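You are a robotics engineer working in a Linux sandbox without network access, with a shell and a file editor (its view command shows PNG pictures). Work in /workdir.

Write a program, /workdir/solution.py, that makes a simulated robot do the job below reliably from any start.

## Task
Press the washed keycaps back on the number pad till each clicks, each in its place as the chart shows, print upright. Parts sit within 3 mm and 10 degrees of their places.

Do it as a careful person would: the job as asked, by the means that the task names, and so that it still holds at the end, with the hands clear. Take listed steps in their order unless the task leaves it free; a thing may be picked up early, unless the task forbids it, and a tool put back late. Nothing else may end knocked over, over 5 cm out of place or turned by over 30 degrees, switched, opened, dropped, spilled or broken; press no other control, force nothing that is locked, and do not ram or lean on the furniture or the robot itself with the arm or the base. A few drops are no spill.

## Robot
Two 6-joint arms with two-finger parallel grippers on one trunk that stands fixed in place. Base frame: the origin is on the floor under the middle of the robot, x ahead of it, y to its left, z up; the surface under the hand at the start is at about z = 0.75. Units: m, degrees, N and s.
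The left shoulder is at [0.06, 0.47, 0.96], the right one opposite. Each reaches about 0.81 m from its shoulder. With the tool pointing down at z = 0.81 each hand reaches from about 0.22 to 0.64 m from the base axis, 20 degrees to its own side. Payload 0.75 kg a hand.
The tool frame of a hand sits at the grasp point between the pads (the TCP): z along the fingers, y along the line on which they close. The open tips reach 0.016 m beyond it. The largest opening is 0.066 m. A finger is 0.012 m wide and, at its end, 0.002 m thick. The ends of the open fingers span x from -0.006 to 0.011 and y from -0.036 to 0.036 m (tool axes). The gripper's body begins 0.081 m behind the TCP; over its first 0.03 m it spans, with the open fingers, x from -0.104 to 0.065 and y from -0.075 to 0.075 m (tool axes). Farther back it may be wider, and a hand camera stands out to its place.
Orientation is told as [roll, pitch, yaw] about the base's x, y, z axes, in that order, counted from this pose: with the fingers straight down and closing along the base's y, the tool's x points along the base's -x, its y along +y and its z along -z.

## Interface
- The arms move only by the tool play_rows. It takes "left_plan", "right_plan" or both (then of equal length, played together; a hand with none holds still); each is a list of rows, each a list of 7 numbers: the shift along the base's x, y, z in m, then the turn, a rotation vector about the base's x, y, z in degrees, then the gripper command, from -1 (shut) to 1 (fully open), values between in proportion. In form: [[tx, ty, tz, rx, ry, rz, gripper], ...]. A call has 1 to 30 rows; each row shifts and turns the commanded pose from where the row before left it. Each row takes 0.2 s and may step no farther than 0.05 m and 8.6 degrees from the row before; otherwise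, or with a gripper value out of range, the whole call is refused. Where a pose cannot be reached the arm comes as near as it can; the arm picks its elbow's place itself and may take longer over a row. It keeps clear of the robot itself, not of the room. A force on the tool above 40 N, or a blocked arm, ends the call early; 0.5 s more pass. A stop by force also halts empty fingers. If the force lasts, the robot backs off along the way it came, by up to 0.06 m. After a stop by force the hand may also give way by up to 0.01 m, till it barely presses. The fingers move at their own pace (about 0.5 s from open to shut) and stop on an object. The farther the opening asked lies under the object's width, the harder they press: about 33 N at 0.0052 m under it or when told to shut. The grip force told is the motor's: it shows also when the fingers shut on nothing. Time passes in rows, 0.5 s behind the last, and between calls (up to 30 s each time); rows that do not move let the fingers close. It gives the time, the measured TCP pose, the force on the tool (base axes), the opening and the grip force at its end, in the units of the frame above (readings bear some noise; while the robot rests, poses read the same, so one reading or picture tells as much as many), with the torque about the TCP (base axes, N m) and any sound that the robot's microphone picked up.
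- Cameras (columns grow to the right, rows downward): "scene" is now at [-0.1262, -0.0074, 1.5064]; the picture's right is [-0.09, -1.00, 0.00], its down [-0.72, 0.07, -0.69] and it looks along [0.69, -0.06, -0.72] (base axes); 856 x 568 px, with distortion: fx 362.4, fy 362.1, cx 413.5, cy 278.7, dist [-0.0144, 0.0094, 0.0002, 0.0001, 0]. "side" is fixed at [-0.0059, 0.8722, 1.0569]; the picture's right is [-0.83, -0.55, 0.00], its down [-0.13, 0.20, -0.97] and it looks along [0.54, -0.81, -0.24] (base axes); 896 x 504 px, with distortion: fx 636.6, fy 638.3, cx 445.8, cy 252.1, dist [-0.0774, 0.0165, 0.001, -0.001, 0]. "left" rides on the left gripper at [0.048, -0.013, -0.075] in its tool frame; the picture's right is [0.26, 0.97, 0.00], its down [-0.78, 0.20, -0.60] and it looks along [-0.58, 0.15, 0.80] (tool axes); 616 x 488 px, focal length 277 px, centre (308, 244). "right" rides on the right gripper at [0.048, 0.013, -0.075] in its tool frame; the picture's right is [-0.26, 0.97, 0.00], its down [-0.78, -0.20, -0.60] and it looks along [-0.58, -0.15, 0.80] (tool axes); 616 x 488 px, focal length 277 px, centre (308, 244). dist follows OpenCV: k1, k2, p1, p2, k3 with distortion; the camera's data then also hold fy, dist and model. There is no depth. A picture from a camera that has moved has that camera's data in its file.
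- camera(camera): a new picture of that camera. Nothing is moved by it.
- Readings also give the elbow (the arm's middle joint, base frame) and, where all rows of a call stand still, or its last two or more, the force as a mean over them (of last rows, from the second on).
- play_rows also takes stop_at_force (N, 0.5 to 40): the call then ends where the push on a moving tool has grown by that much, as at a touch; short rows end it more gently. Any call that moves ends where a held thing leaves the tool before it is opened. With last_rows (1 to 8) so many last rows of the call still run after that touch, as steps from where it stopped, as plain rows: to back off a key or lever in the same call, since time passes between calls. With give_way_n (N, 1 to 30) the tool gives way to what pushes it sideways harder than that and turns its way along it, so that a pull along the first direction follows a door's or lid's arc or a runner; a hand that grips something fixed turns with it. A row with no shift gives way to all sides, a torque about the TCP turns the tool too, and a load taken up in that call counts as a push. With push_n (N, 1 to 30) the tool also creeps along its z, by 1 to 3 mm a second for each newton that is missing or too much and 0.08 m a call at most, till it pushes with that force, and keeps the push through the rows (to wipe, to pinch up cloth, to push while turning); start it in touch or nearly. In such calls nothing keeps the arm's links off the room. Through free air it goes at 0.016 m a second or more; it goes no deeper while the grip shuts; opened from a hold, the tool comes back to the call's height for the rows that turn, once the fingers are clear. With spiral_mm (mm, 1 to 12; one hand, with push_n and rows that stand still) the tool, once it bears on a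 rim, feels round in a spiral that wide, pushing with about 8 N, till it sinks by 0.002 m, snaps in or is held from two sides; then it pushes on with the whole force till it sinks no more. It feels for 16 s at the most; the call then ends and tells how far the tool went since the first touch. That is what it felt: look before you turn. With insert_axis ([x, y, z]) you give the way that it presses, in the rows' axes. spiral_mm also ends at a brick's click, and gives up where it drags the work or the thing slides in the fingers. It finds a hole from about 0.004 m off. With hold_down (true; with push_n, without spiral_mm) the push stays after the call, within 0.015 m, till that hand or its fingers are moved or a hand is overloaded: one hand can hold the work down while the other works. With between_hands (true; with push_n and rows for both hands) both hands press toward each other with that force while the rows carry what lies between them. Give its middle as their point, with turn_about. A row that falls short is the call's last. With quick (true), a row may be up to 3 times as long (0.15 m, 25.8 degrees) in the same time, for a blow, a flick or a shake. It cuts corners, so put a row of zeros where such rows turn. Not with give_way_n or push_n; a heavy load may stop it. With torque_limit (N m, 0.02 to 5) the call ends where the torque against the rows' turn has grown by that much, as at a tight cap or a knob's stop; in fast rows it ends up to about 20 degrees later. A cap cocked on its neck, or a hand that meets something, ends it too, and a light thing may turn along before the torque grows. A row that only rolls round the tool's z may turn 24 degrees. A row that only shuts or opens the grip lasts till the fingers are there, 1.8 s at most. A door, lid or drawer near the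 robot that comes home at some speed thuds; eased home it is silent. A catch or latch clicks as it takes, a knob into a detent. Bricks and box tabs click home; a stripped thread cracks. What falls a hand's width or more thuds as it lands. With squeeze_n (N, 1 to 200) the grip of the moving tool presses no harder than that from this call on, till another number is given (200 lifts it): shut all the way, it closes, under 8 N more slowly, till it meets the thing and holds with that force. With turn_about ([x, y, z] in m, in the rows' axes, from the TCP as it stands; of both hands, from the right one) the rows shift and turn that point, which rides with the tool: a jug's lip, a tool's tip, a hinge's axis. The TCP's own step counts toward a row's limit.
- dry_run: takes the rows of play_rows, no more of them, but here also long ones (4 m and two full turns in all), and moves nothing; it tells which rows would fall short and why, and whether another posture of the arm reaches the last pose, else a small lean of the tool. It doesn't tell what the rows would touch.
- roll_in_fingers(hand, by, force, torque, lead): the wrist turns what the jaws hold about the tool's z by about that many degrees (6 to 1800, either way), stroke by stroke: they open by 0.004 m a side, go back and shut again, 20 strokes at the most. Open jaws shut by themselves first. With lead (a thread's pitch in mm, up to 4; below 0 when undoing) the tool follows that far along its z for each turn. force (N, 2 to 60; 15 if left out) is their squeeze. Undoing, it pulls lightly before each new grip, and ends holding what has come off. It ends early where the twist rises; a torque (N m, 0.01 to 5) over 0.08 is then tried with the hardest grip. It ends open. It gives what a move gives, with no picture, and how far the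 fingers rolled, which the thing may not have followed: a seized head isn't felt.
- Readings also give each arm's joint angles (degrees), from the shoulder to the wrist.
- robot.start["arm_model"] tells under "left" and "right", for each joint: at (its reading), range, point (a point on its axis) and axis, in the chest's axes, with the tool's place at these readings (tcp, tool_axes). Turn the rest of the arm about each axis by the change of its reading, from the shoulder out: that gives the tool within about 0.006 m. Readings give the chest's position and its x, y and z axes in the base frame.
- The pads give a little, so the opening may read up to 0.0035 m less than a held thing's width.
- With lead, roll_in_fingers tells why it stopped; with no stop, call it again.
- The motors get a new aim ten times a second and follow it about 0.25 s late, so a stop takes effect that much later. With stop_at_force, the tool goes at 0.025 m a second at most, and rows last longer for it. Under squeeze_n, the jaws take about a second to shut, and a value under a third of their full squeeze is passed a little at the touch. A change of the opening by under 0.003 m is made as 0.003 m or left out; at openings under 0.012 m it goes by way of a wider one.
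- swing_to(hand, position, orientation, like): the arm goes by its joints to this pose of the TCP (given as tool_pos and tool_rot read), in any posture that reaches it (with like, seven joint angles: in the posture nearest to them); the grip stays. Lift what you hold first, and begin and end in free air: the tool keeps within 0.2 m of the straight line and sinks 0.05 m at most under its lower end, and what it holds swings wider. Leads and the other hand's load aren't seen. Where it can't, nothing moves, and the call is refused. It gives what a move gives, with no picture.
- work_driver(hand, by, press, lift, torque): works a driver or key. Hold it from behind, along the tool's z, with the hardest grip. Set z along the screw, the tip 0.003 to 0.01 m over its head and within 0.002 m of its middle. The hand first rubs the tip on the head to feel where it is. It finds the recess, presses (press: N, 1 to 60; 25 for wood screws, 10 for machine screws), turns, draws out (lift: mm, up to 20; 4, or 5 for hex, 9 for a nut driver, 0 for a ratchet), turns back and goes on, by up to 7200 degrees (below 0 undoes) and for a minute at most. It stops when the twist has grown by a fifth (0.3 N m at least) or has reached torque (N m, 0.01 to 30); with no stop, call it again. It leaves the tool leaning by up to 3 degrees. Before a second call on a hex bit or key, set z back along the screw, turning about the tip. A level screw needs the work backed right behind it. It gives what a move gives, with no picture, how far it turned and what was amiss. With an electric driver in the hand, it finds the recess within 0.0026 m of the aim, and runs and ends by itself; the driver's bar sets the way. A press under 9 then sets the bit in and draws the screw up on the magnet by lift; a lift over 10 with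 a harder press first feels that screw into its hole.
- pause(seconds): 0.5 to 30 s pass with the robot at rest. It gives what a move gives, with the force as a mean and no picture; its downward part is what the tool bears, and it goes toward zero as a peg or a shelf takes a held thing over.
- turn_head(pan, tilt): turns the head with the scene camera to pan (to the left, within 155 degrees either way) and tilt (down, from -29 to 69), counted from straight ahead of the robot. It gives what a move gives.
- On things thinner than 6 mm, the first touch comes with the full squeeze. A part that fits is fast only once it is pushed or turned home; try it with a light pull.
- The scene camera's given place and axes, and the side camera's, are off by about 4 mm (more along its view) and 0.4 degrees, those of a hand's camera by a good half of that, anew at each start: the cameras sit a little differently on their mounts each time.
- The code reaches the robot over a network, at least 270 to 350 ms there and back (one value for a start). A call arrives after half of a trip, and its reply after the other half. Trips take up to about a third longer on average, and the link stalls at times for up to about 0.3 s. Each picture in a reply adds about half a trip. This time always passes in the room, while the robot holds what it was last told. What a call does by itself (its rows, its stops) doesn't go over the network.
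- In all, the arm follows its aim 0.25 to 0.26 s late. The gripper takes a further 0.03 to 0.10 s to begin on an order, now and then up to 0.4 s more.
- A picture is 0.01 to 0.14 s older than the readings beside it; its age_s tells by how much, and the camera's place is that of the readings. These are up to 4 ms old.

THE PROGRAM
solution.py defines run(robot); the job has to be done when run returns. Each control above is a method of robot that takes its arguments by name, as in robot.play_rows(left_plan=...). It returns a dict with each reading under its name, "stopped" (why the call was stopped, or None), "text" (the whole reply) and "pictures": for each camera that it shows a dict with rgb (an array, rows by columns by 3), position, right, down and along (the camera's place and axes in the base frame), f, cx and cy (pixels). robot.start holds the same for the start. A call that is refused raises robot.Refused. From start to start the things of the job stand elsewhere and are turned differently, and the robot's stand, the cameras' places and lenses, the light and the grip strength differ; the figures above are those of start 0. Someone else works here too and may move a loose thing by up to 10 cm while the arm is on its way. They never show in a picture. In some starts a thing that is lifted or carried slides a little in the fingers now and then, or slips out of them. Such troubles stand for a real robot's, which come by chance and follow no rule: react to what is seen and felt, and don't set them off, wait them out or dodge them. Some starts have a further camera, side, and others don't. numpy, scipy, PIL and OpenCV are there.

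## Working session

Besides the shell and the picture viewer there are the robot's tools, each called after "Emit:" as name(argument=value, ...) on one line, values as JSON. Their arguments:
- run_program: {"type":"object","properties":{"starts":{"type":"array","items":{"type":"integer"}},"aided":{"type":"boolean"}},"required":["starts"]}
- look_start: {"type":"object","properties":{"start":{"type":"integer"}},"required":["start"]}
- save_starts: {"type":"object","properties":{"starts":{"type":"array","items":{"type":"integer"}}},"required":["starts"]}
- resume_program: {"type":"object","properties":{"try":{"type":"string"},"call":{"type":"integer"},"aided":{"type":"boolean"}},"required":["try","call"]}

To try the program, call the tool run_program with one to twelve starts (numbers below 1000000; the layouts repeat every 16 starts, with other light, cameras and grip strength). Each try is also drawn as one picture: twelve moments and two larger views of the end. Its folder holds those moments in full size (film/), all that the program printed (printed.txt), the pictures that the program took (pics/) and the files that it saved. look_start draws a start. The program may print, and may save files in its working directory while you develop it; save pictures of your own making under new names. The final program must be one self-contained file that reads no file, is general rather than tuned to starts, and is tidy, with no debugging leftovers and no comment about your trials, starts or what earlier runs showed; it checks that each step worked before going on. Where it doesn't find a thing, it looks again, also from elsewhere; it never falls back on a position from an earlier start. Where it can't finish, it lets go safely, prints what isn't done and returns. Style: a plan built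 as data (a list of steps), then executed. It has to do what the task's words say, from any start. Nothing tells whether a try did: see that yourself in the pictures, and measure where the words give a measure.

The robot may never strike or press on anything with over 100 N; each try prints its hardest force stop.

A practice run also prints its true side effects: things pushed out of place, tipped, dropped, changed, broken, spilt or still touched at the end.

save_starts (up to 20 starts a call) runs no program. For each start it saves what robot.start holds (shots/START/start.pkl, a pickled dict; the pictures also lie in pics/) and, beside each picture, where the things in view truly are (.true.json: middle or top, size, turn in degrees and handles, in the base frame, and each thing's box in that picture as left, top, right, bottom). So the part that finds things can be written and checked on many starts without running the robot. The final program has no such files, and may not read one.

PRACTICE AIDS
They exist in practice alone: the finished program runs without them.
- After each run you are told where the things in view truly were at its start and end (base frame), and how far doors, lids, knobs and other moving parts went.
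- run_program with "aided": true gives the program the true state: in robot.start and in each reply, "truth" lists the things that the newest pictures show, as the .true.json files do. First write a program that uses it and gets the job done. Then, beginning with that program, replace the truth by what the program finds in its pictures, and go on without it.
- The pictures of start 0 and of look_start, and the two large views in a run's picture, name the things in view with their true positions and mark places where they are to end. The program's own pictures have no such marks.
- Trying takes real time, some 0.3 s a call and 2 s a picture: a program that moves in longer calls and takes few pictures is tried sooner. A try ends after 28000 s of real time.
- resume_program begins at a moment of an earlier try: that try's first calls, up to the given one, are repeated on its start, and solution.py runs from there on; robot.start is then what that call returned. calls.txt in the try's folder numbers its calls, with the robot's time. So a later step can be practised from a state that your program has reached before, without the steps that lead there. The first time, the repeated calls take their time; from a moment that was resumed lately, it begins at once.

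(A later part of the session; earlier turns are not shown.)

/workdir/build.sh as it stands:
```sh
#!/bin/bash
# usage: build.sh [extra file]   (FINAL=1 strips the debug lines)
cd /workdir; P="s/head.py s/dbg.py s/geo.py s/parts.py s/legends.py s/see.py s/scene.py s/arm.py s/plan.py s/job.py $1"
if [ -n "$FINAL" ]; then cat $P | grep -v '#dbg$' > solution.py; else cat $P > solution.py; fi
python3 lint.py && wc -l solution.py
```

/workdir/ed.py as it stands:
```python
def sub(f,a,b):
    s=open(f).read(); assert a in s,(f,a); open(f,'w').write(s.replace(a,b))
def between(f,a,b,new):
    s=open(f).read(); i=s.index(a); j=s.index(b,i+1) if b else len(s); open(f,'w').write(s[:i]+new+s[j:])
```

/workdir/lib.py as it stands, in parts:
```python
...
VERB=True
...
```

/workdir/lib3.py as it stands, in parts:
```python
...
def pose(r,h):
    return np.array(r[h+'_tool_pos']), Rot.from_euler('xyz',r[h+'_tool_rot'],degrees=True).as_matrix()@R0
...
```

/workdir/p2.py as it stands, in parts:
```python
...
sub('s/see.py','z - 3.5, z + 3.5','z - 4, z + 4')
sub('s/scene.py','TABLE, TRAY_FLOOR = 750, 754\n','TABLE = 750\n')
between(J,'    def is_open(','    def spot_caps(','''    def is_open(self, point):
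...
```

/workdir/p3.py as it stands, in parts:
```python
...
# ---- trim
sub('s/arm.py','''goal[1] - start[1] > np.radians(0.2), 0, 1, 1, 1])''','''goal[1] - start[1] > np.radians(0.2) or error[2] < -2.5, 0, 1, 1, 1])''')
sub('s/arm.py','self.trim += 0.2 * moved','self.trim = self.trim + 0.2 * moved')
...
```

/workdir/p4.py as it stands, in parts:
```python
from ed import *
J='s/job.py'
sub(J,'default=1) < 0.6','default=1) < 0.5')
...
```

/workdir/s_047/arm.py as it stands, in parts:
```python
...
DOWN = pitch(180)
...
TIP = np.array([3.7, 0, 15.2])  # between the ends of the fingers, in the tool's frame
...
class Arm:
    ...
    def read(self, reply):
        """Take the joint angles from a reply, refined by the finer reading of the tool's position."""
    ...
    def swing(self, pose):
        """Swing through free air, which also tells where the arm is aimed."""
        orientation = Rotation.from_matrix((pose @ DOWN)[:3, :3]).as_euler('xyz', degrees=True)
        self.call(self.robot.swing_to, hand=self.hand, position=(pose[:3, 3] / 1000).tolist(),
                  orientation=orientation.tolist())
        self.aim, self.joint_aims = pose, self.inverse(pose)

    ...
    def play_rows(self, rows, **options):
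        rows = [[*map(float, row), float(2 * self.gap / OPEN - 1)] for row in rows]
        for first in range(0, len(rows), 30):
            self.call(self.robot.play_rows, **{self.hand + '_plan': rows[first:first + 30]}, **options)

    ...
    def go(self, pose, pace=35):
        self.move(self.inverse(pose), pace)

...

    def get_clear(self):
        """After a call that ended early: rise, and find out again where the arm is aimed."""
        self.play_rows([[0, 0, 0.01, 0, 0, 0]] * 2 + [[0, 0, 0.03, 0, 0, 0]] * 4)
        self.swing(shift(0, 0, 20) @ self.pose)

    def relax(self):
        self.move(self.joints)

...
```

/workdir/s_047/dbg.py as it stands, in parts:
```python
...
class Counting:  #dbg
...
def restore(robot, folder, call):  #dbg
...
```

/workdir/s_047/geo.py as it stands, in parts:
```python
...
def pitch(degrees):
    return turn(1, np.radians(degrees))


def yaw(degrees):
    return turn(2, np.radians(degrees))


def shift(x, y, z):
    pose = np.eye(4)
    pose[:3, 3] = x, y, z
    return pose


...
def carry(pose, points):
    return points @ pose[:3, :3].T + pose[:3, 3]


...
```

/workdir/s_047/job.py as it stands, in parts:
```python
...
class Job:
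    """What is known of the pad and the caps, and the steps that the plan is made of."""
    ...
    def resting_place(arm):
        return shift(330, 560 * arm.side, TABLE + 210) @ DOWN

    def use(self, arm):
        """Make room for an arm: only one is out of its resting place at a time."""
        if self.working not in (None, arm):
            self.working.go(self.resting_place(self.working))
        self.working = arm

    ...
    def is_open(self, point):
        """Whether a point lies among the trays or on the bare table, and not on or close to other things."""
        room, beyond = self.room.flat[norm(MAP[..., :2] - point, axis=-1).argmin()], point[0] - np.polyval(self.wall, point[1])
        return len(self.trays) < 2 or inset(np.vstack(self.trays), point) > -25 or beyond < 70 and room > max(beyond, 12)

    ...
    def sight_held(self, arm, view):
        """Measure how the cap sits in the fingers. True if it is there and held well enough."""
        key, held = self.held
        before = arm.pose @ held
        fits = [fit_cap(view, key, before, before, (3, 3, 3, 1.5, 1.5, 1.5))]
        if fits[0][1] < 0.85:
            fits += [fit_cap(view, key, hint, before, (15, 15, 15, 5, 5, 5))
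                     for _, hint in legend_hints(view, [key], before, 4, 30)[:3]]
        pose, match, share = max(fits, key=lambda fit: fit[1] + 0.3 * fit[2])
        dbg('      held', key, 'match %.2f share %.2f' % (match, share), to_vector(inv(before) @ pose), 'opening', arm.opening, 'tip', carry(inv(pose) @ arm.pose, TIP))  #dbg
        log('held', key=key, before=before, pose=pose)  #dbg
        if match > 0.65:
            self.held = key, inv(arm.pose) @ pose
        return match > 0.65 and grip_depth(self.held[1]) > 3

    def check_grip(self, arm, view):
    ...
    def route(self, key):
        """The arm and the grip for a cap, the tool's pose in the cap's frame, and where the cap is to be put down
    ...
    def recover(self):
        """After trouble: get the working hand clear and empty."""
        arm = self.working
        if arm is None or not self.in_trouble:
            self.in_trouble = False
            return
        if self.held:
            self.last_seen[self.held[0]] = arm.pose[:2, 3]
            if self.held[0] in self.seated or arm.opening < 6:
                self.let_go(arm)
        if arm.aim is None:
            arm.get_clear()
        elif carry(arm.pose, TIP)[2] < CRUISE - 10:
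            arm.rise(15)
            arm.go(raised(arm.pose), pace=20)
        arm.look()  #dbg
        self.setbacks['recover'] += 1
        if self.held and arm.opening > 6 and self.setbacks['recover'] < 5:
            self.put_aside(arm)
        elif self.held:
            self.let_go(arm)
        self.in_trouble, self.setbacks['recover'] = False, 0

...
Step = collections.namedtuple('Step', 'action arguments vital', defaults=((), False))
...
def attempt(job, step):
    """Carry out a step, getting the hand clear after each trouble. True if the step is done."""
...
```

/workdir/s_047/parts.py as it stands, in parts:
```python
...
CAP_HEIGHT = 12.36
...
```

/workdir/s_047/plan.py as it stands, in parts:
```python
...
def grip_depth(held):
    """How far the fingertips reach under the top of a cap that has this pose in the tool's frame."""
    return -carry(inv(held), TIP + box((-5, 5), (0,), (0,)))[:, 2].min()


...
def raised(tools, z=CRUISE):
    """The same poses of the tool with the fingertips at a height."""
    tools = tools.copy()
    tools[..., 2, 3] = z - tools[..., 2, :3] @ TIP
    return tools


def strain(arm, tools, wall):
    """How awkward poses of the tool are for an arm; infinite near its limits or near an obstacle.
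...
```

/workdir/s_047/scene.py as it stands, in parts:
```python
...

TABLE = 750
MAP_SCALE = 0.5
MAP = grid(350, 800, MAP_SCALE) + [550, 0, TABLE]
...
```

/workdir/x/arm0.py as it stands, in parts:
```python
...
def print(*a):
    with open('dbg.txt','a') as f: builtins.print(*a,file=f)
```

```bash
cd /workdir; cat > /tmp/p.py <<'EOF'
from ed import *
sub('s/job.py','''        room, beyond = self.room.flat[norm(MAP[..., :2] - point, axis=-1).argmin()], point[0] - np.polyval(self.wall, point[1])
''','''        inward = point + [np.clip(NEAR_EDGE + 35 - point[0], 0, 35), 0]
        room, beyond = self.room.flat[norm(MAP[..., :2] - inward, axis=-1).argmin()], point[0] - np.polyval(self.wall, point[1])
''')
sub('s/scene.py','''TABLE = 750
''','''TABLE, NEAR_EDGE = 750, 220  # the table's height, and about where it begins
''')
between('s/arm.py','    def get_clear(self):','    def relax(self):','''    def get_clear(self, refuge):
        """After a call that ended early: rise, and find out again where the arm is aimed, by a short swing
        or else by one to a refuge."""
        count = int(np.clip((refuge[2, 3] - 100 - self.pose[2, 3]) / 20, 0, 6))
        self.play_rows([[0, 0, 0.01, 0, 0, 0]] * 2 + [[0, 0, 0.02, 0, 0, 0]] * count)
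        try:
            self.swing(shift(*0.05 * (self.shoulder - self.pose[:3, 3])[:2], 10) @ self.pose)
        except Trouble:
            self.swing(refuge)

''')
sub('s/job.py','arm.get_clear()','arm.get_clear(self.resting_place(arm))')
sub('s/job.py','''        return match > 0.65 and grip_depth(self.held[1]) > 3
''','''        cocked = abs(self.held[1][1, 2]) > np.sin(np.radians(13))
        return match > 0.65 and grip_depth(self.held[1]) > 3 and not cocked
''')
EOF
PYTHONPATH=. python3 /tmp/p.py
cat > t30.py <<'EOF'
import os
os.environ['PARTS']='head dbg legends geo parts see scene arm plan job'
exec(open('lib.py').read()); VERB=True
def dbg(*a): print(*a)
for folder in ['047_start125','047_start116','047_start120']:
    class R: start=None
    first=pickle.loads(zlib.decompress(bytes.fromhex(open('runs/'+folder+'/states.pkl').readline())))[0]
    job=restore(R,folder,first)
    print(folder,[ (x,[int(job.is_open(np.array([x,y]))) for y in (-300,-60,200)]) for x in (190,200,210,222,240,260)])
    for y in (-300,-60,100,300):
      for x in (222,):
        out=[]
        for a in (0,45,90,135,180,225,270,315):
            job.caps['four']=shift(x,y,TABLE+CAP_HEIGHT)@yaw(a)
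            _d=dbg
            def dbg(*a): out.append(' '.join(map(str,a[2:6])))
            r=job.route('four'); dbg=_d
        print(x,y,out)
EOF
python3 t30.py
```

```text
047_start125 [(190, [0, 0, 0]), (200, [1, 1, 1]), (210, [1, 1, 1]), (222, [1, 1, 1]), (240, [1, 1, 1]), (260, [1, 1, 1])]
222 -300 ['cost 10.1 right 180 -10', 'cost 10.6 right 270 20', 'cost 10.0 right 90 -10', 'cost 10.1 right 270 20', 'cost 10.0 right 0 -10', 'cost 10.2 right 180 20', 'cost 10.0 right 270 -10', 'cost 10.5 right 90 20']
222 -60 ['cost 6.1 left 180 -10', 'cost 2.4 left 180 -15', 'cost 6.6 left 90 -10', 'cost 2.9 left 90 -15', 'cost 9.1 right 0 -10', 'cost 9.9 right 270 -15', 'cost 9.2 right 270 -10', 'cost 9.9 left 270 -15']
222 100 ['cost 1.8 left 180 -10', 'cost 2.5 left 180 -15', 'cost 2.3 left 90 -10', 'cost 3.0 left 90 -15', 'cost 9.3 left 0 -10', 'cost 10.1 left 0 -15', 'cost 9.2 left 270 -10', 'cost 10.0 left 270 -15']
222 300 ['cost 2.6 left 180 -10', 'cost 3.3 left 270 20', 'cost 3.1 left 90 -10', 'cost 3.8 left 270 20', 'cost 10.1 left 0 -10', 'cost 10.2 left 90 20', 'cost 10.0 left 270 -10', 'cost 10.2 left 0 20']
047_start116 [(190, [0, 0, 0]), (200, [1, 1, 1]), (210, [1, 1, 1]), (222, [1, 1, 1]), (240, [1, 1, 1]), (260, [1, 1, 1])]
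222 -300 ['cost 9.4 right 180 -10', 'cost 9.5 right 0 20', 'cost 9.3 right 90 -10', 'cost 9.5 right 270 20', 'cost 9.3 right 0 -10', 'cost 9.8 right 180 20', 'cost 9.4 right 270 -10', 'cost 10.0 right 90 20']
222 -60 ['cost 8.6 right 180 -10', 'cost 9.2 left 180 -15', 'cost 7.5 left 90 -10', 'cost 5.1 left 90 -15', 'cost 8.5 right 0 -10', 'cost 3.7 left 180 20', 'cost 6.4 left 270 -10', 'cost 2.7 left 270 -15']
222 100 ['cost 4.9 left 180 -10', 'cost 8.6 left 270 20', 'cost 3.2 left 90 -10', 'cost 3.5 left 180 20', 'cost 3.5 left 180 20', 'cost 3.4 left 90 20', 'cost 2.1 left 270 -10', 'cost 2.8 left 270 -15']
222 300 ['cost 5.7 left 180 -10', 'cost 8.6 left 270 20', 'cost 4.0 left 90 -10', 'cost 3.5 left 180 20', 'cost 3.5 left 180 20', 'cost 3.4 left 90 20', 'cost 2.9 left 270 -10', 'cost 3.9 left 90 20']
047_start120 [(190, [0, 0, 0]), (200, [0, 0, 1]), (210, [1, 1, 1]), (222, [1, 1, 1]), (240, [1, 1, 1]), (260, [1, 1, 1])]
222 -300 ['cost 12.9 right 180 -10', 'cost 13.2 right 0 20', 'cost 13.2 right 90 -10', 'cost 13.2 right 270 20', 'cost 13.1 right 0 -10', 'cost 5.4 right 270 -20', 'cost 5.2 right 270 -20', 'cost 13.2 right 90 20']
222 -60 ['cost 12.1 right 180 -10', 'cost 6.4 left 180 -25', 'cost 12.4 right 90 -10', 'cost 12.9 left 90 -15', 'cost 12.3 right 0 -10', 'cost 4.4 right 270 -20', 'cost 4.7 right 270 -20', 'cost 5.3 right 270 -20']
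222 100 ['cost 6.9 left 180 -25', 'cost 6.6 left 180 -25', 'cost 12.1 left 90 -10', 'cost 13.0 left 90 -15', 'cost 12.2 left 0 -10', 'cost 7.8 right 270 -25', 'cost 12.9 left 270 -10', 'cost 13.1 left 90 20']
222 300 ['cost 7.3 left 180 -25', 'cost 7.1 left 180 -25', 'cost 12.9 left 90 -10', 'cost 13.0 left 180 20', 'cost 13.0 left 180 20', 'cost 13.0 left 90 20', 'cost 13.0 left 90 20', 'cost 13.5 left 90 20']
```

```bash
cd /workdir; cat > x/e11.py <<'EOF'

def run(robot):
    robot = Counting(robot)
    job = restore(robot, '047_start125', 144)
    attempt(job, Step(Job.mount, ('four',)))
    print(job.seated)
    for arm in job.arms:
        job.use(arm)
        for x, y, z, lean in (534, 210, 80, 5), (584, 170, 60, -30), (260, -60, 60, 0), (500, 490, 60, 0):
            point = np.array([x, y * arm.side])
            outward = np.degrees(np.arctan2(*(point - arm.shoulder[:2])[::-1]))
            tool = shift(*point, TABLE + z) @ yaw(outward) @ pitch(lean) @ DOWN @ shift(*-TIP)
            if not np.isfinite(strain(arm, tool, job.wall)):
                print('skip', x, y); continue
            arm.go(raised(tool, TABLE + 100)); arm.go(tool)
            for _ in range(2):
                try:
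                    arm.get_clear(job.resting_place(arm))
                    print(arm.hand, x, y, 'ok', carry(arm.pose, TIP))
                except Trouble as t:
                    print(arm.hand, x, y, t, carry(arm.pose, TIP))
            arm.go(raised(arm.pose), pace=20)
EOF
./build.sh x/e11.py
```

```text
1923 solution.py
```

Emit:
resume_program(try="047_start125", call=144)

```text
start 125: the program ran to its end; ended at 618 s after 111 calls; force stops 0; side effects: none; picture: runs/048_start125/film.png
truly, at the start (base frame, m): number pad middle [0.499, 0.157, 0.758], turned -170.0 degrees; lock keycap middle [0.507, 0.304, 0.76], turned -104.0 degrees; slash keycap middle [0.434, -0.167, 0.76], turned -94.0 degrees; star keycap middle [0.571, 0.43, 0.76], turned -104.0 degrees; minus keycap middle [0.493, -0.169, 0.76], turned -23.0 degrees; seven keycap middle [0.428, -0.229, 0.76], turned -103.0 degrees; eight keycap middle [0.541, -0.298, 0.76], turned -83.0 degrees; nine keycap middle [0.448, 0.368, 0.76], turned 166.0 degrees; plus keycap middle [0.567, 0.359, 0.76], turned -107.0 degrees; four keycap middle [0.484, -0.231, 0.76], turned -92.0 degrees; five keycap middle [0.515, 0.435, 0.76], turned -98.0 degrees; six keycap middle [0.483, -0.294, 0.76], turned -2.0 degrees; one keycap middle [0.541, -0.235, 0.76], turned -71.0 degrees; two keycap middle [0.456, 0.435, 0.76], turned -71.0 degrees; three keycap middle [0.512, 0.368, 0.76], turned -179.0 degrees; enter keycap middle [0.565, 0.3, 0.76], turned -77.0 degrees
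truly, at the end (base frame, m): number pad middle [0.499, 0.157, 0.758], turned -170.0 degrees; lock keycap middle [0.507, 0.304, 0.76], turned -104.0 degrees; slash keycap middle [0.434, -0.167, 0.76], turned -94.0 degrees; star keycap middle [0.571, 0.43, 0.76], turned -104.0 degrees; minus keycap middle [0.493, -0.169, 0.76], turned -23.0 degrees; seven keycap middle [0.428, -0.229, 0.76], turned -103.0 degrees; eight keycap middle [0.541, -0.298, 0.76], turned -83.0 degrees; nine keycap middle [0.448, 0.368, 0.76], turned 166.0 degrees; plus keycap middle [0.567, 0.359, 0.76], turned -107.0 degrees; four keycap middle [0.527, 0.166, 0.778], turned -171.0 degrees; five keycap middle [0.515, 0.435, 0.76], turned -98.0 degrees; six keycap middle [0.483, -0.294, 0.76], turned -2.0 degrees; one keycap middle [0.541, -0.235, 0.76], turned -71.0 degrees; two keycap middle [0.456, 0.435, 0.76], turned -71.0 degrees; three keycap middle [0.512, 0.368, 0.76], turned -179.0 degrees; enter keycap middle [0.565, 0.3, 0.76], turned -77.0 degrees
{'four'}
left 534 210 ok [505.62 225.41 833.22]
left 534 210 ok [476.96 240.69 842.25]
left 584 170 ok [551.92 188.48 828.42]
left 584 170 ok [520.4  206.07 835.73]
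left 260 -60 ok [247.5  -26.2  827.28]
left 260 -60 ok [235.42   4.77 833.97]
left 500 490 ok [472.62 488.97 839.54]
left 500 490 ok [445.19 487.53 853.75]
right 534 210 ok [ 503.99 -225.55  830.6 ]
right 534 210 ok [ 475.8  -241.46  839.54]
right 584 170 ok [ 552.51 -188.5   829.34]
right 584 170 ok [ 521.63 -206.42  835.73]
right 260 -60 ok [248.09  26.4  826.8 ]
right 260 -60 ok [236.35  -5.19 833.79]
right 500 490 ok [ 473.05 -488.88  839.72]
right 500 490 ok [ 445.34 -487.69  854.36]
```

```bash
cd /workdir; python3 - <<'EOF'
from ed import *
sub('s/arm.py','refuge[2, 3] - 100 - self.pose[2, 3]','refuge[2, 3] - 70 - self.pose[2, 3]')
EOF
./build.sh; rm -rf s_049; cp -r s s_049
```

```text
1901 solution.py
```

Emit:
run_program(starts=[128,129,130,131,132,133,134,135,136,137,138,139])

```text
start 128: the program ran to its end; ended at 1530 s after 775 calls; force stops 0; side effects: none; picture: runs/049_start128/film.png
truly, at the start (base frame, m): number pad middle [0.454, 0.139, 0.758], turned -14.0 degrees; lock keycap middle [0.465, 0.353, 0.76], turned -102.0 degrees; slash keycap middle [0.386, -0.116, 0.76], turned -88.0 degrees; star keycap middle [0.523, 0.482, 0.76], turned -101.0 degrees; minus keycap middle [0.445, -0.112, 0.76], turned -17.0 degrees; seven keycap middle [0.386, -0.179, 0.76], turned -97.0 degrees; eight keycap middle [0.506, -0.235, 0.76], turned -77.0 degrees; nine keycap middle [0.404, 0.414, 0.76], turned 168.0 degrees; plus keycap middle [0.522, 0.411, 0.76], turned -104.0 degrees; four keycap middle [0.443, -0.175, 0.76], turned -86.0 degrees; five keycap middle [0.468, 0.484, 0.76], turned -96.0 degrees; six keycap middle [0.448, -0.238, 0.76], turned 4.0 degrees; one keycap middle [0.5, -0.172, 0.76], turned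 -65.0 degrees; two keycap middle [0.408, 0.481, 0.76], turned -68.0 degrees; three keycap middle [0.467, 0.417, 0.76], turned -177.0 degrees; enter keycap middle [0.523, 0.351, 0.76], turned -75.0 degrees
truly, at the end (base frame, m): number pad middle [0.452, 0.14, 0.758], turned -14.0 degrees; lock keycap middle [0.432, 0.18, 0.778], turned -14.0 degrees; slash keycap middle [0.451, 0.175, 0.778], turned -14.0 degrees; star keycap middle [0.469, 0.171, 0.778], turned -15.0 degrees; minus keycap middle [0.488, 0.166, 0.778], turned -14.0 degrees; seven keycap middle [0.428, 0.161, 0.778], turned -14.0 degrees; eight keycap middle [0.446, 0.157, 0.778], turned -15.0 degrees; nine keycap middle [0.465, 0.152, 0.778], turned -15.0 degrees; plus keycap middle [0.481, 0.138, 0.778], turned -14.0 degrees; four keycap middle [0.423, 0.143, 0.778], turned -13.0 degrees; five keycap middle [0.442, 0.138, 0.778], turned -14.0 degrees; six keycap middle [0.46, 0.134, 0.778], turned -12.0 degrees; one keycap middle [0.419, 0.124, 0.778], turned -15.0 degrees; two keycap middle [0.437, 0.12, 0.778], turned -14.0 degrees; three keycap middle [0.456, 0.115, 0.778], turned -14.0 degrees; enter keycap middle [0.472, 0.101, 0.778], turned -14.0 degrees
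All caps are on the pad.

start 129: the program ran to its end; ended at 1660 s after 859 calls; force stops 0; side effects: none; picture: runs/049_start129/film.png
truly, at the start (base frame, m): number pad middle [0.455, -0.009, 0.758], turned -21.0 degrees; lock keycap middle [0.456, 0.274, 0.76], turned -100.0 degrees; slash keycap middle [0.412, -0.233, 0.76], turned -100.0 degrees; star keycap middle [0.509, 0.404, 0.76], turned -99.0 degrees; minus keycap middle [0.47, -0.242, 0.76], turned -29.0 degrees; seven keycap middle [0.399, -0.294, 0.76], turned -109.0 degrees; eight keycap middle [0.504, -0.375, 0.76], turned -89.0 degrees; nine keycap middle [0.392, 0.333, 0.76], turned 170.0 degrees; plus keycap middle [0.51, 0.333, 0.76], turned -102.0 degrees; four keycap middle [0.455, -0.303, 0.76], turned -99.0 degrees; five keycap middle [0.453, 0.405, 0.76], turned -94.0 degrees; six keycap middle [0.447, -0.365, 0.76], turned -8.0 degrees; one keycap middle [0.511, -0.312, 0.76], turned -77.0 degrees; two keycap middle [0.394, 0.4, 0.76], turned -66.0 degrees; three keycap middle [0.455, 0.338, 0.76], turned -175.0 degrees; enter keycap middle [0.513, 0.274, 0.76], turned -73.0 degrees
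truly, at the end (base frame, m): number pad middle [0.453, -0.004, 0.758], turned -21.0 degrees; lock keycap middle [0.438, 0.038, 0.778], turned -20.0 degrees; slash keycap middle [0.456, 0.031, 0.778], turned -20.0 degrees; star keycap middle [0.474, 0.024, 0.778], turned -19.0 degrees; minus keycap middle [0.492, 0.017, 0.778], turned -20.0 degrees; seven keycap middle [0.431, 0.02, 0.778], turned -21.0 degrees; eight keycap middle [0.449, 0.013, 0.778], turned -18.0 degrees; nine keycap middle [0.467, 0.006, 0.778], turned -21.0 degrees; plus keycap middle [0.481, -0.009, 0.778], turned -21.0 degrees; four keycap middle [0.424, 0.003, 0.778], turned -21.0 degrees; five keycap middle [0.442, -0.004, 0.778], turned -19.0 degrees; six keycap middle [0.46, -0.011, 0.778], turned -22.0 degrees; one keycap middle [0.418, -0.015, 0.778], turned -21.0 degrees; two keycap middle [0.435, -0.022, 0.778], turned -19.0 degrees; three keycap middle [0.453, -0.029, 0.778], turned -20.0 degrees; enter keycap middle [0.467, -0.045, 0.778], turned -23.0 degrees
Trouble: the five cap is not where it was.
Trouble: the plus cap is not where it was.
Trouble: the eight cap does not sit in the fingers as it should.
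All caps are on the pad.

start 130: the program ran to its end; ended at 1465 s after 739 calls; force stops 0; side effects: none; picture: runs/049_start130/film.png
truly, at the start (base frame, m): number pad middle [0.444, 0.182, 0.758], turned -161.0 degrees; lock keycap middle [0.465, 0.353, 0.76], turned -102.0 degrees; slash keycap middle [0.414, -0.122, 0.76], turned -90.0 degrees; star keycap middle [0.524, 0.481, 0.76], turned -101.0 degrees; minus keycap middle [0.473, -0.12, 0.76], turned -18.0 degrees; seven keycap middle [0.413, -0.185, 0.76], turned -98.0 degrees; eight keycap middle [0.531, -0.244, 0.76], turned -78.0 degrees; nine keycap middle [0.404, 0.414, 0.76], turned 168.0 degrees; plus keycap middle [0.522, 0.41, 0.76], turned -104.0 degrees; four keycap middle [0.47, -0.182, 0.76], turned -88.0 degrees; five keycap middle [0.468, 0.484, 0.76], turned -96.0 degrees; six keycap middle [0.473, -0.245, 0.76], turned 3.0 degrees; one keycap middle [0.527, -0.181, 0.76], turned -66.0 degrees; two keycap middle [0.408, 0.481, 0.76], turned -68.0 degrees; three keycap middle [0.467, 0.417, 0.76], turned -177.0 degrees; enter keycap middle [0.523, 0.351, 0.76], turned -75.0 degrees
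truly, at the end (base frame, m): number pad middle [0.447, 0.18, 0.758], turned -162.0 degrees; lock keycap middle [0.484, 0.156, 0.778], turned -162.0 degrees; slash keycap middle [0.466, 0.15, 0.778], turned -160.0 degrees; star keycap middle [0.448, 0.144, 0.778], turned -161.0 degrees; minus keycap middle [0.43, 0.138, 0.778], turned -163.0 degrees; seven keycap middle [0.479, 0.174, 0.778], turned -162.0 degrees; eight keycap middle [0.46, 0.168, 0.778], turned -161.0 degrees; nine keycap middle [0.442, 0.162, 0.778], turned -162.0 degrees; plus keycap middle [0.421, 0.166, 0.778], turned -162.0 degrees; four keycap middle [0.473, 0.192, 0.778], turned -161.0 degrees; five keycap middle [0.454, 0.186, 0.778], turned -162.0 degrees; six keycap middle [0.436, 0.181, 0.778], turned -162.0 degrees; one keycap middle [0.467, 0.21, 0.778], turned -162.0 degrees; two keycap middle [0.449, 0.205, 0.778], turned -161.0 degrees; three keycap middle [0.43, 0.199, 0.778], turned -162.0 degrees; enter keycap middle [0.409, 0.202, 0.778], turned -162.0 degrees
Trouble: the four cap is not where it was.
All caps are on the pad.

start 131: the program ran to its end; ended at 2258 s after 1162 calls; force stops 0; side effects: none; picture: runs/049_start131/film.png
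truly, at the start (base frame, m): number pad middle [0.567, 0.15, 0.758], turned -53.0 degrees; lock keycap middle [0.558, 0.358, 0.76], turned -101.0 degrees; slash keycap middle [0.516, -0.132, 0.76], turned -96.0 degrees; star keycap middle [0.613, 0.487, 0.76], turned -100.0 degrees; minus keycap middle [0.575, -0.136, 0.76], turned -25.0 degrees; seven keycap middle [0.507, -0.194, 0.76], turned -105.0 degrees; eight keycap middle [0.618, -0.267, 0.76], turned -85.0 degrees; nine keycap middle [0.495, 0.418, 0.76], turned 169.0 degrees; plus keycap middle [0.613, 0.416, 0.76], turned -103.0 degrees; four keycap middle [0.564, -0.198, 0.76], turned -94.0 degrees; five keycap middle [0.557, 0.489, 0.76], turned -95.0 degrees; six keycap middle [0.561, -0.261, 0.76], turned -4.0 degrees; one keycap middle [0.621, -0.203, 0.76], turned -73.0 degrees; two keycap middle [0.498, 0.484, 0.76], turned -67.0 degrees; three keycap middle [0.558, 0.422, 0.76], turned -176.0 degrees; enter keycap middle [0.616, 0.357, 0.76], turned -74.0 degrees
truly, at the end (base frame, m): number pad middle [0.565, 0.152, 0.758], turned -52.0 degrees; lock keycap middle [0.574, 0.195, 0.778], turned -52.0 degrees; slash keycap middle [0.586, 0.18, 0.778], turned -53.0 degrees; star keycap middle [0.598, 0.165, 0.778], turned -53.0 degrees; minus keycap middle [0.609, 0.15, 0.778], turned -54.0 degrees; seven keycap middle [0.559, 0.184, 0.778], turned -50.0 degrees; eight keycap middle [0.571, 0.169, 0.778], turned -53.0 degrees; nine keycap middle [0.583, 0.154, 0.778], turned -50.0 degrees; plus keycap middle [0.587, 0.133, 0.778], turned -53.0 degrees; four keycap middle [0.544, 0.172, 0.778], turned -52.0 degrees; five keycap middle [0.556, 0.157, 0.778], turned -53.0 degrees; six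 keycap middle [0.568, 0.142, 0.778], turned -55.0 degrees; one keycap middle [0.529, 0.16, 0.778], turned -51.0 degrees; two keycap middle [0.541, 0.145, 0.778], turned -52.0 degrees; three keycap middle [0.552, 0.13, 0.778], turned -51.0 degrees; enter keycap middle [0.557, 0.109, 0.778], turned -53.0 degrees
Trouble: no way was found to bring the one cap to its place.
All caps are on the pad.

start 132: the program ran to its end; ended at 1781 s after 901 calls; force stops 0; side effects: none; picture: runs/049_start132/film.png
truly, at the start (base frame, m): number pad middle [0.539, 0.185, 0.758], turned -5.0 degrees; lock keycap middle [0.51, 0.394, 0.76], turned -98.0 degrees; slash keycap middle [0.445, -0.022, 0.76], turned -100.0 degrees; star keycap middle [0.561, 0.526, 0.76], turned -98.0 degrees; minus keycap middle [0.504, -0.03, 0.76], turned -29.0 degrees; seven keycap middle [0.433, -0.083, 0.76], turned -109.0 degrees; eight keycap middle [0.538, -0.164, 0.76], turned -89.0 degrees; nine keycap middle [0.445, 0.452, 0.76], turned 172.0 degrees; plus keycap middle [0.564, 0.455, 0.76], turned -101.0 degrees; four keycap middle [0.489, -0.091, 0.76], turned -98.0 degrees; five keycap middle [0.505, 0.525, 0.76], turned -92.0 degrees; six keycap middle [0.481, -0.154, 0.76], turned -8.0 degrees; one keycap middle [0.545, -0.101, 0.76], turned -77.0 degrees; two keycap middle [0.445, 0.518, 0.76], turned -65.0 degrees; three keycap middle [0.508, 0.458, 0.76], turned -173.0 degrees; enter keycap middle [0.568, 0.395, 0.76], turned -71.0 degrees
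truly, at the end (base frame, m): number pad middle [0.536, 0.185, 0.758], turned -6.0 degrees; lock keycap middle [0.511, 0.222, 0.778], turned -6.0 degrees; slash keycap middle [0.53, 0.22, 0.778], turned -5.0 degrees; star keycap middle [0.549, 0.218, 0.778], turned -5.0 degrees; minus keycap middle [0.568, 0.217, 0.778], turned -4.0 degrees; seven keycap middle [0.509, 0.203, 0.778], turned -6.0 degrees; eight keycap middle [0.528, 0.201, 0.778], turned -6.0 degrees; nine keycap middle [0.547, 0.2, 0.778], turned -6.0 degrees; plus keycap middle [0.565, 0.188, 0.778], turned -6.0 degrees; four keycap middle [0.507, 0.184, 0.778], turned -6.0 degrees; five keycap middle [0.526, 0.182, 0.778], turned -6.0 degrees; six keycap middle [0.545, 0.181, 0.778], turned -5.0 degrees; one keycap middle [0.506, 0.165, 0.778], turned -6.0 degrees; two keycap middle [0.525, 0.164, 0.778], turned -6.0 degrees; three keycap middle [0.543, 0.162, 0.778], turned -7.0 degrees; enter keycap middle [0.561, 0.15, 0.778], turned -4.0 degrees
Trouble: the dot cap is not where it was.
All caps are on the pad.

start 133: the program ran to its end; ended at 1440 s after 727 calls; force stops 0; side effects: none; picture: runs/049_start133/film.png
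truly, at the start (base frame, m): number pad middle [0.439, 0.025, 0.758], turned 78.0 degrees; lock keycap middle [0.465, 0.203, 0.76], turned -102.0 degrees; slash keycap middle [0.405, -0.267, 0.76], turned -90.0 degrees; star keycap middle [0.523, 0.332, 0.76], turned -101.0 degrees; minus keycap middle [0.464, -0.265, 0.76], turned -18.0 degrees; seven keycap middle [0.404, -0.33, 0.76], turned -98.0 degrees; eight keycap middle [0.523, -0.389, 0.76], turned -78.0 degrees; nine keycap middle [0.404, 0.264, 0.76], turned 168.0 degrees; plus keycap middle [0.522, 0.261, 0.76], turned -104.0 degrees; four keycap middle [0.461, -0.327, 0.76], turned -88.0 degrees; five keycap middle [0.468, 0.334, 0.76], turned -96.0 degrees; six keycap middle [0.465, -0.391, 0.76], turned 3.0 degrees; one keycap middle [0.518, -0.326, 0.76], turned -66.0 degrees; two keycap middle [0.408, 0.331, 0.76], turned -68.0 degrees; three keycap middle [0.467, 0.267, 0.76], turned -177.0 degrees; enter keycap middle [0.523, 0.201, 0.76], turned -75.0 degrees
truly, at the end (base frame, m): number pad middle [0.436, 0.022, 0.758], turned 77.0 degrees; lock keycap middle [0.396, 0.002, 0.778], turned 78.0 degrees; slash keycap middle [0.4, 0.021, 0.778], turned 77.0 degrees; star keycap middle [0.405, 0.039, 0.778], turned 76.0 degrees; minus keycap middle [0.409, 0.058, 0.778], turned 77.0 degrees; seven keycap middle [0.415, -0.002, 0.778], turned 74.0 degrees; eight keycap middle [0.419, 0.016, 0.778], turned 77.0 degrees; nine keycap middle [0.423, 0.035, 0.778], turned 78.0 degrees; plus keycap middle [0.437, 0.051, 0.778], turned 78.0 degrees; four keycap middle [0.433, -0.007, 0.778], turned 79.0 degrees; five keycap middle [0.437, 0.012, 0.778], turned 76.0 degrees; six keycap middle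 [0.442, 0.03, 0.778], turned 78.0 degrees; one keycap middle [0.452, -0.011, 0.778], turned 80.0 degrees; two keycap middle [0.456, 0.008, 0.778], turned 78.0 degrees; three keycap middle [0.46, 0.026, 0.778], turned 78.0 degrees; enter keycap middle [0.474, 0.043, 0.778], turned 74.0 degrees
Trouble: the dot cap is not where it was.
All caps are on the pad.

start 134: the program ran to its end; ended at 1661 s after 860 calls; force stops 0; side effects: none; picture: runs/049_start134/film.png
truly, at the start (base frame, m): number pad middle [0.485, 0.102, 0.758], turned 57.0 degrees; lock keycap middle [0.5, 0.391, 0.76], turned -105.0 degrees; slash keycap middle [0.44, -0.125, 0.76], turned -89.0 degrees; star keycap middle [0.565, 0.516, 0.76], turned -104.0 degrees; minus keycap middle [0.499, -0.122, 0.76], turned -17.0 degrees; seven keycap middle [0.44, -0.188, 0.76], turned -97.0 degrees; eight keycap middle [0.559, -0.246, 0.76], turned -77.0 degrees; nine keycap middle [0.442, 0.456, 0.76], turned 165.0 degrees; plus keycap middle [0.56, 0.446, 0.76], turned -107.0 degrees; four keycap middle [0.496, -0.184, 0.76], turned -87.0 degrees; five keycap middle [0.509, 0.522, 0.76], turned -99.0 degrees; six keycap middle [0.501, -0.248, 0.76], turned 4.0 degrees; one keycap middle [0.553, -0.183, 0.76], turned -65.0 degrees; two keycap middle [0.449, 0.522, 0.76], turned -71.0 degrees; three keycap middle [0.505, 0.455, 0.76], turned -180.0 degrees; enter keycap middle [0.558, 0.386, 0.76], turned -78.0 degrees
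truly, at the end (base frame, m): number pad middle [0.481, 0.104, 0.758], turned 57.0 degrees; lock keycap middle [0.436, 0.099, 0.778], turned 58.0 degrees; slash keycap middle [0.447, 0.115, 0.778], turned 58.0 degrees; star keycap middle [0.457, 0.131, 0.778], turned 58.0 degrees; minus keycap middle [0.467, 0.147, 0.778], turned 57.0 degrees; seven keycap middle [0.452, 0.089, 0.778], turned 58.0 degrees; eight keycap middle [0.463, 0.105, 0.778], turned 57.0 degrees; nine keycap middle [0.473, 0.121, 0.778], turned 57.0 degrees; plus keycap middle [0.491, 0.131, 0.778], turned 57.0 degrees; four keycap middle [0.468, 0.078, 0.778], turned 57.0 degrees; five keycap middle [0.479, 0.094, 0.778], turned 56.0 degrees; six keycap middle [0.489, 0.11, 0.778], turned 57.0 degrees; one keycap middle [0.484, 0.068, 0.778], turned 59.0 degrees; two keycap middle [0.495, 0.084, 0.778], turned 58.0 degrees; three keycap middle [0.505, 0.1, 0.778], turned 58.0 degrees; enter keycap middle [0.523, 0.111, 0.778], turned 56.0 degrees
Trouble: the pad is not where it was.
All caps are on the pad.

start 135: the program ran to its end; ended at 1631 s after 803 calls; force stops 0; side effects: none; picture: runs/049_start135/film.png
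truly, at the start (base frame, m): number pad middle [0.544, 0.131, 0.758], turned 171.0 degrees; lock keycap middle [0.551, 0.345, 0.76], turned -96.0 degrees; slash keycap middle [0.501, -0.132, 0.76], turned -85.0 degrees; star keycap middle [0.596, 0.478, 0.76], turned -95.0 degrees; minus keycap middle [0.56, -0.125, 0.76], turned -14.0 degrees; seven keycap middle [0.505, -0.194, 0.76], turned -94.0 degrees; eight keycap middle [0.628, -0.245, 0.76], turned -74.0 degrees; nine keycap middle [0.483, 0.399, 0.76], turned 174.0 degrees; plus keycap middle [0.602, 0.408, 0.76], turned -98.0 degrees; four keycap middle [0.561, -0.188, 0.76], turned -83.0 degrees; five keycap middle [0.54, 0.475, 0.76], turned -90.0 degrees; six keycap middle [0.57, -0.25, 0.76], turned 7.0 degrees; one keycap middle [0.618, -0.182, 0.76], turned -62.0 degrees; two keycap middle [0.481, 0.466, 0.76], turned -62.0 degrees; three keycap middle [0.546, 0.408, 0.76], turned -171.0 degrees; enter keycap middle [0.609, 0.348, 0.76], turned -69.0 degrees
truly, at the end (base frame, m): number pad middle [0.541, 0.133, 0.758], turned 171.0 degrees; lock keycap middle [0.564, 0.094, 0.778], turned 174.0 degrees; slash keycap middle [0.545, 0.097, 0.778], turned 173.0 degrees; star keycap middle [0.526, 0.101, 0.778], turned 173.0 degrees; minus keycap middle [0.508, 0.104, 0.778], turned 172.0 degrees; seven keycap middle [0.567, 0.113, 0.778], turned 169.0 degrees; eight keycap middle [0.548, 0.116, 0.778], turned 171.0 degrees; nine keycap middle [0.529, 0.119, 0.778], turned 169.0 degrees; plus keycap middle [0.512, 0.132, 0.778], turned 169.0 degrees; four keycap middle [0.57, 0.132, 0.778], turned 172.0 degrees; five keycap middle [0.551, 0.135, 0.778], turned 171.0 degrees; six keycap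 middle [0.532, 0.138, 0.778], turned 171.0 degrees; one keycap middle [0.573, 0.151, 0.778], turned 169.0 degrees; two keycap middle [0.554, 0.154, 0.778], turned 171.0 degrees; three keycap middle [0.536, 0.157, 0.778], turned 169.0 degrees; enter keycap middle [0.518, 0.169, 0.778], turned 171.0 degrees
All caps are on the pad.

start 136: the program ran to its end; ended at 1274 s after 633 calls; force stops 0; side effects: none; picture: runs/049_start136/film.png
truly, at the start (base frame, m): number pad middle [0.432, 0.003, 0.758], turned 150.0 degrees; lock keycap middle [0.454, 0.202, 0.76], turned -103.0 degrees; slash keycap middle [0.395, -0.277, 0.76], turned -100.0 degrees; star keycap middle [0.516, 0.329, 0.76], turned -103.0 degrees; minus keycap middle [0.454, -0.285, 0.76], turned -29.0 degrees; seven keycap middle [0.382, -0.339, 0.76], turned -109.0 degrees; eight keycap middle [0.488, -0.419, 0.76], turned -89.0 degrees; nine keycap middle [0.394, 0.265, 0.76], turned 167.0 degrees; plus keycap middle [0.513, 0.258, 0.76], turned -106.0 degrees; four keycap middle [0.439, -0.346, 0.76], turned -98.0 degrees; five keycap middle [0.46, 0.333, 0.76], turned -97.0 degrees; six keycap middle [0.431, -0.409, 0.76], turned -8.0 degrees; one keycap middle [0.495, -0.356, 0.76], turned -77.0 degrees; two keycap middle [0.4, 0.331, 0.76], turned -70.0 degrees; three keycap middle [0.458, 0.266, 0.76], turned -178.0 degrees; enter keycap middle [0.512, 0.198, 0.76], turned -76.0 degrees
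truly, at the end (base frame, m): number pad middle [0.429, 0.004, 0.758], turned 149.0 degrees; lock keycap middle [0.436, -0.04, 0.778], turned 151.0 degrees; slash keycap middle [0.42, -0.03, 0.778], turned 148.0 degrees; star keycap middle [0.403, -0.02, 0.778], turned 150.0 degrees; minus keycap middle [0.387, -0.01, 0.778], turned 148.0 degrees; seven keycap middle [0.446, -0.024, 0.778], turned 149.0 degrees; eight keycap middle [0.43, -0.014, 0.778], turned 149.0 degrees; nine keycap middle [0.413, -0.004, 0.778], turned 147.0 degrees; plus keycap middle [0.402, 0.014, 0.778], turned 147.0 degrees; four keycap middle [0.456, -0.007, 0.778], turned 150.0 degrees; five keycap middle [0.439, 0.003, 0.778], turned 149.0 degrees; six keycap middle [0.423, 0.013, 0.778], turned 150.0 degrees; one keycap middle [0.466, 0.009, 0.778], turned 150.0 degrees; two keycap middle [0.449, 0.019, 0.778], turned 146.0 degrees; three keycap middle [0.433, 0.029, 0.778], turned 148.0 degrees; enter keycap middle [0.422, 0.047, 0.778], turned 149.0 degrees
All caps are on the pad.

start 137: the program ran to its end; ended at 1413 s after 753 calls; force stops 0; side effects: none; picture: runs/049_start137/film.png
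truly, at the start (base frame, m): number pad middle [0.425, 0.008, 0.758], turned 31.0 degrees; lock keycap middle [0.465, 0.203, 0.76], turned -102.0 degrees; slash keycap middle [0.4, -0.283, 0.76], turned -83.0 degrees; star keycap middle [0.524, 0.331, 0.76], turned -101.0 degrees; minus keycap middle [0.458, -0.274, 0.76], turned -12.0 degrees; seven keycap middle [0.406, -0.345, 0.76], turned -92.0 degrees; eight keycap middle [0.53, -0.392, 0.76], turned -72.0 degrees; nine keycap middle [0.404, 0.264, 0.76], turned 168.0 degrees; plus keycap middle [0.522, 0.26, 0.76], turned -104.0 degrees; four keycap middle [0.462, -0.337, 0.76], turned -81.0 degrees; five keycap middle [0.468, 0.334, 0.76], turned -96.0 degrees; six keycap middle [0.472, -0.399, 0.76], turned 9.0 degrees; one keycap middle [0.518, -0.329, 0.76], turned -60.0 degrees; two keycap middle [0.408, 0.331, 0.76], turned -68.0 degrees; three keycap middle [0.467, 0.267, 0.76], turned -177.0 degrees; enter keycap middle [0.523, 0.201, 0.76], turned -75.0 degrees
truly, at the end (base frame, m): number pad middle [0.422, 0.006, 0.758], turned 31.0 degrees; lock keycap middle [0.38, 0.02, 0.778], turned 32.0 degrees; slash keycap middle [0.396, 0.03, 0.778], turned 30.0 degrees; star keycap middle [0.412, 0.04, 0.778], turned 31.0 degrees; minus keycap middle [0.428, 0.05, 0.778], turned 31.0 degrees; seven keycap middle [0.39, 0.004, 0.778], turned 31.0 degrees; eight keycap middle [0.406, 0.014, 0.778], turned 31.0 degrees; nine keycap middle [0.422, 0.024, 0.778], turned 31.0 degrees; plus keycap middle [0.443, 0.026, 0.778], turned 30.0 degrees; four keycap middle [0.4, -0.012, 0.778], turned 31.0 degrees; five keycap middle [0.416, -0.002, 0.778], turned 31.0 degrees; six keycap middle [0.432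, 0.008, 0.778], turned 31.0 degrees; one keycap middle [0.409, -0.029, 0.778], turned 34.0 degrees; two keycap middle [0.426, -0.019, 0.778], turned 30.0 degrees; three keycap middle [0.442, -0.009, 0.778], turned 31.0 degrees; enter keycap middle [0.463, -0.007, 0.778], turned 30.0 degrees
All caps are on the pad.

start 138: the program ran to its end; ended at 1716 s after 842 calls; force stops 0; side effects: none; picture: runs/049_start138/film.png
truly, at the start (base frame, m): number pad middle [0.506, 0.138, 0.758], turned 140.0 degrees; lock keycap middle [0.515, 0.403, 0.76], turned -102.0 degrees; slash keycap middle [0.462, -0.084, 0.76], turned -98.0 degrees; star keycap middle [0.574, 0.531, 0.76], turned -101.0 degrees; minus keycap middle [0.52, -0.089, 0.76], turned -26.0 degrees; seven keycap middle [0.452, -0.146, 0.76], turned -106.0 degrees; eight keycap middle [0.561, -0.221, 0.76], turned -86.0 degrees; nine keycap middle [0.454, 0.464, 0.76], turned 168.0 degrees; plus keycap middle [0.572, 0.46, 0.76], turned -104.0 degrees; four keycap middle [0.508, -0.151, 0.76], turned -96.0 degrees; five keycap middle [0.518, 0.534, 0.76], turned -96.0 degrees; six keycap middle [0.503, -0.214, 0.76], turned -5.0 degrees; one keycap middle [0.565, -0.158, 0.76], turned -74.0 degrees; two keycap middle [0.458, 0.531, 0.76], turned -68.0 degrees; three keycap middle [0.517, 0.467, 0.76], turned -177.0 degrees; enter keycap middle [0.573, 0.401, 0.76], turned -75.0 degrees
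truly, at the end (base frame, m): number pad middle [0.506, 0.14, 0.758], turned 140.0 degrees; lock keycap middle [0.506, 0.095, 0.778], turned 141.0 degrees; slash keycap middle [0.491, 0.108, 0.778], turned 140.0 degrees; star keycap middle [0.477, 0.12, 0.778], turned 140.0 degrees; minus keycap middle [0.462, 0.132, 0.778], turned 140.0 degrees; seven keycap middle [0.518, 0.11, 0.778], turned 141.0 degrees; eight keycap middle [0.503, 0.122, 0.778], turned 140.0 degrees; nine keycap middle [0.489, 0.135, 0.778], turned 141.0 degrees; plus keycap middle [0.48, 0.154, 0.778], turned 141.0 degrees; four keycap middle [0.53, 0.124, 0.778], turned 140.0 degrees; five keycap middle [0.516, 0.137, 0.778], turned 140.0 degrees; six keycap middle [0.501, 0.149, 0.778], turned 136.0 degrees; one keycap middle [0.543, 0.139, 0.778], turned 142.0 degrees; two keycap middle [0.528, 0.151, 0.778], turned 140.0 degrees; three keycap middle [0.513, 0.164, 0.778], turned 140.0 degrees; enter keycap middle [0.505, 0.183, 0.778], turned 141.0 degrees
Trouble: the plus cap does not lie on its stem.
All caps are on the pad.

start 139: the program ran to its end; ended at 1726 s after 915 calls; force stops 0; side effects: none; picture: runs/049_start139/film.png
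truly, at the start (base frame, m): number pad middle [0.489, -0.1, 0.758], turned -107.0 degrees; lock keycap middle [0.515, 0.253, 0.76], turned -102.0 degrees; slash keycap middle [0.459, -0.233, 0.76], turned -90.0 degrees; star keycap middle [0.574, 0.381, 0.76], turned -101.0 degrees; minus keycap middle [0.518, -0.231, 0.76], turned -19.0 degrees; seven keycap middle [0.458, -0.295, 0.76], turned -99.0 degrees; eight keycap middle [0.576, -0.356, 0.76], turned -78.0 degrees; nine keycap middle [0.454, 0.314, 0.76], turned 168.0 degrees; plus keycap middle [0.572, 0.31, 0.76], turned -104.0 degrees; four keycap middle [0.515, -0.293, 0.76], turned -88.0 degrees; five keycap middle [0.518, 0.384, 0.76], turned -96.0 degrees; six keycap middle [0.518, -0.356, 0.76], turned 2.0 degrees; one keycap middle [0.572, -0.293, 0.76], turned -67.0 degrees; two keycap middle [0.458, 0.381, 0.76], turned -68.0 degrees; three keycap middle [0.517, 0.317, 0.76], turned -177.0 degrees; enter keycap middle [0.573, 0.251, 0.76], turned -75.0 degrees
truly, at the end (base frame, m): number pad middle [0.49, -0.1, 0.758], turned -107.0 degrees; lock keycap middle [0.531, -0.083, 0.778], turned -105.0 degrees; slash keycap middle [0.525, -0.101, 0.778], turned -106.0 degrees; star keycap middle [0.52, -0.119, 0.778], turned -107.0 degrees; minus keycap middle [0.514, -0.137, 0.778], turned -107.0 degrees; seven keycap middle [0.513, -0.077, 0.778], turned -110.0 degrees; eight keycap middle [0.507, -0.095, 0.778], turned -105.0 degrees; nine keycap middle [0.502, -0.114, 0.778], turned -108.0 degrees; plus keycap middle [0.487, -0.129, 0.778], turned -108.0 degrees; four keycap middle [0.495, -0.071, 0.778], turned -107.0 degrees; five keycap middle [0.489, -0.09, 0.778], turned -106.0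 degrees; six keycap middle [0.483, -0.108, 0.778], turned -108.0 degrees; one keycap middle [0.477, -0.066, 0.778], turned -109.0 degrees; two keycap middle [0.471, -0.084, 0.778], turned -107.0 degrees; three keycap middle [0.465, -0.102, 0.778], turned -107.0 degrees; enter keycap middle [0.451, -0.118, 0.778], turned -107.0 degrees
Trouble: the four cap is not where it was.
Trouble: the nine cap does not sit in the fingers as it should.
All caps are on the pad.
```

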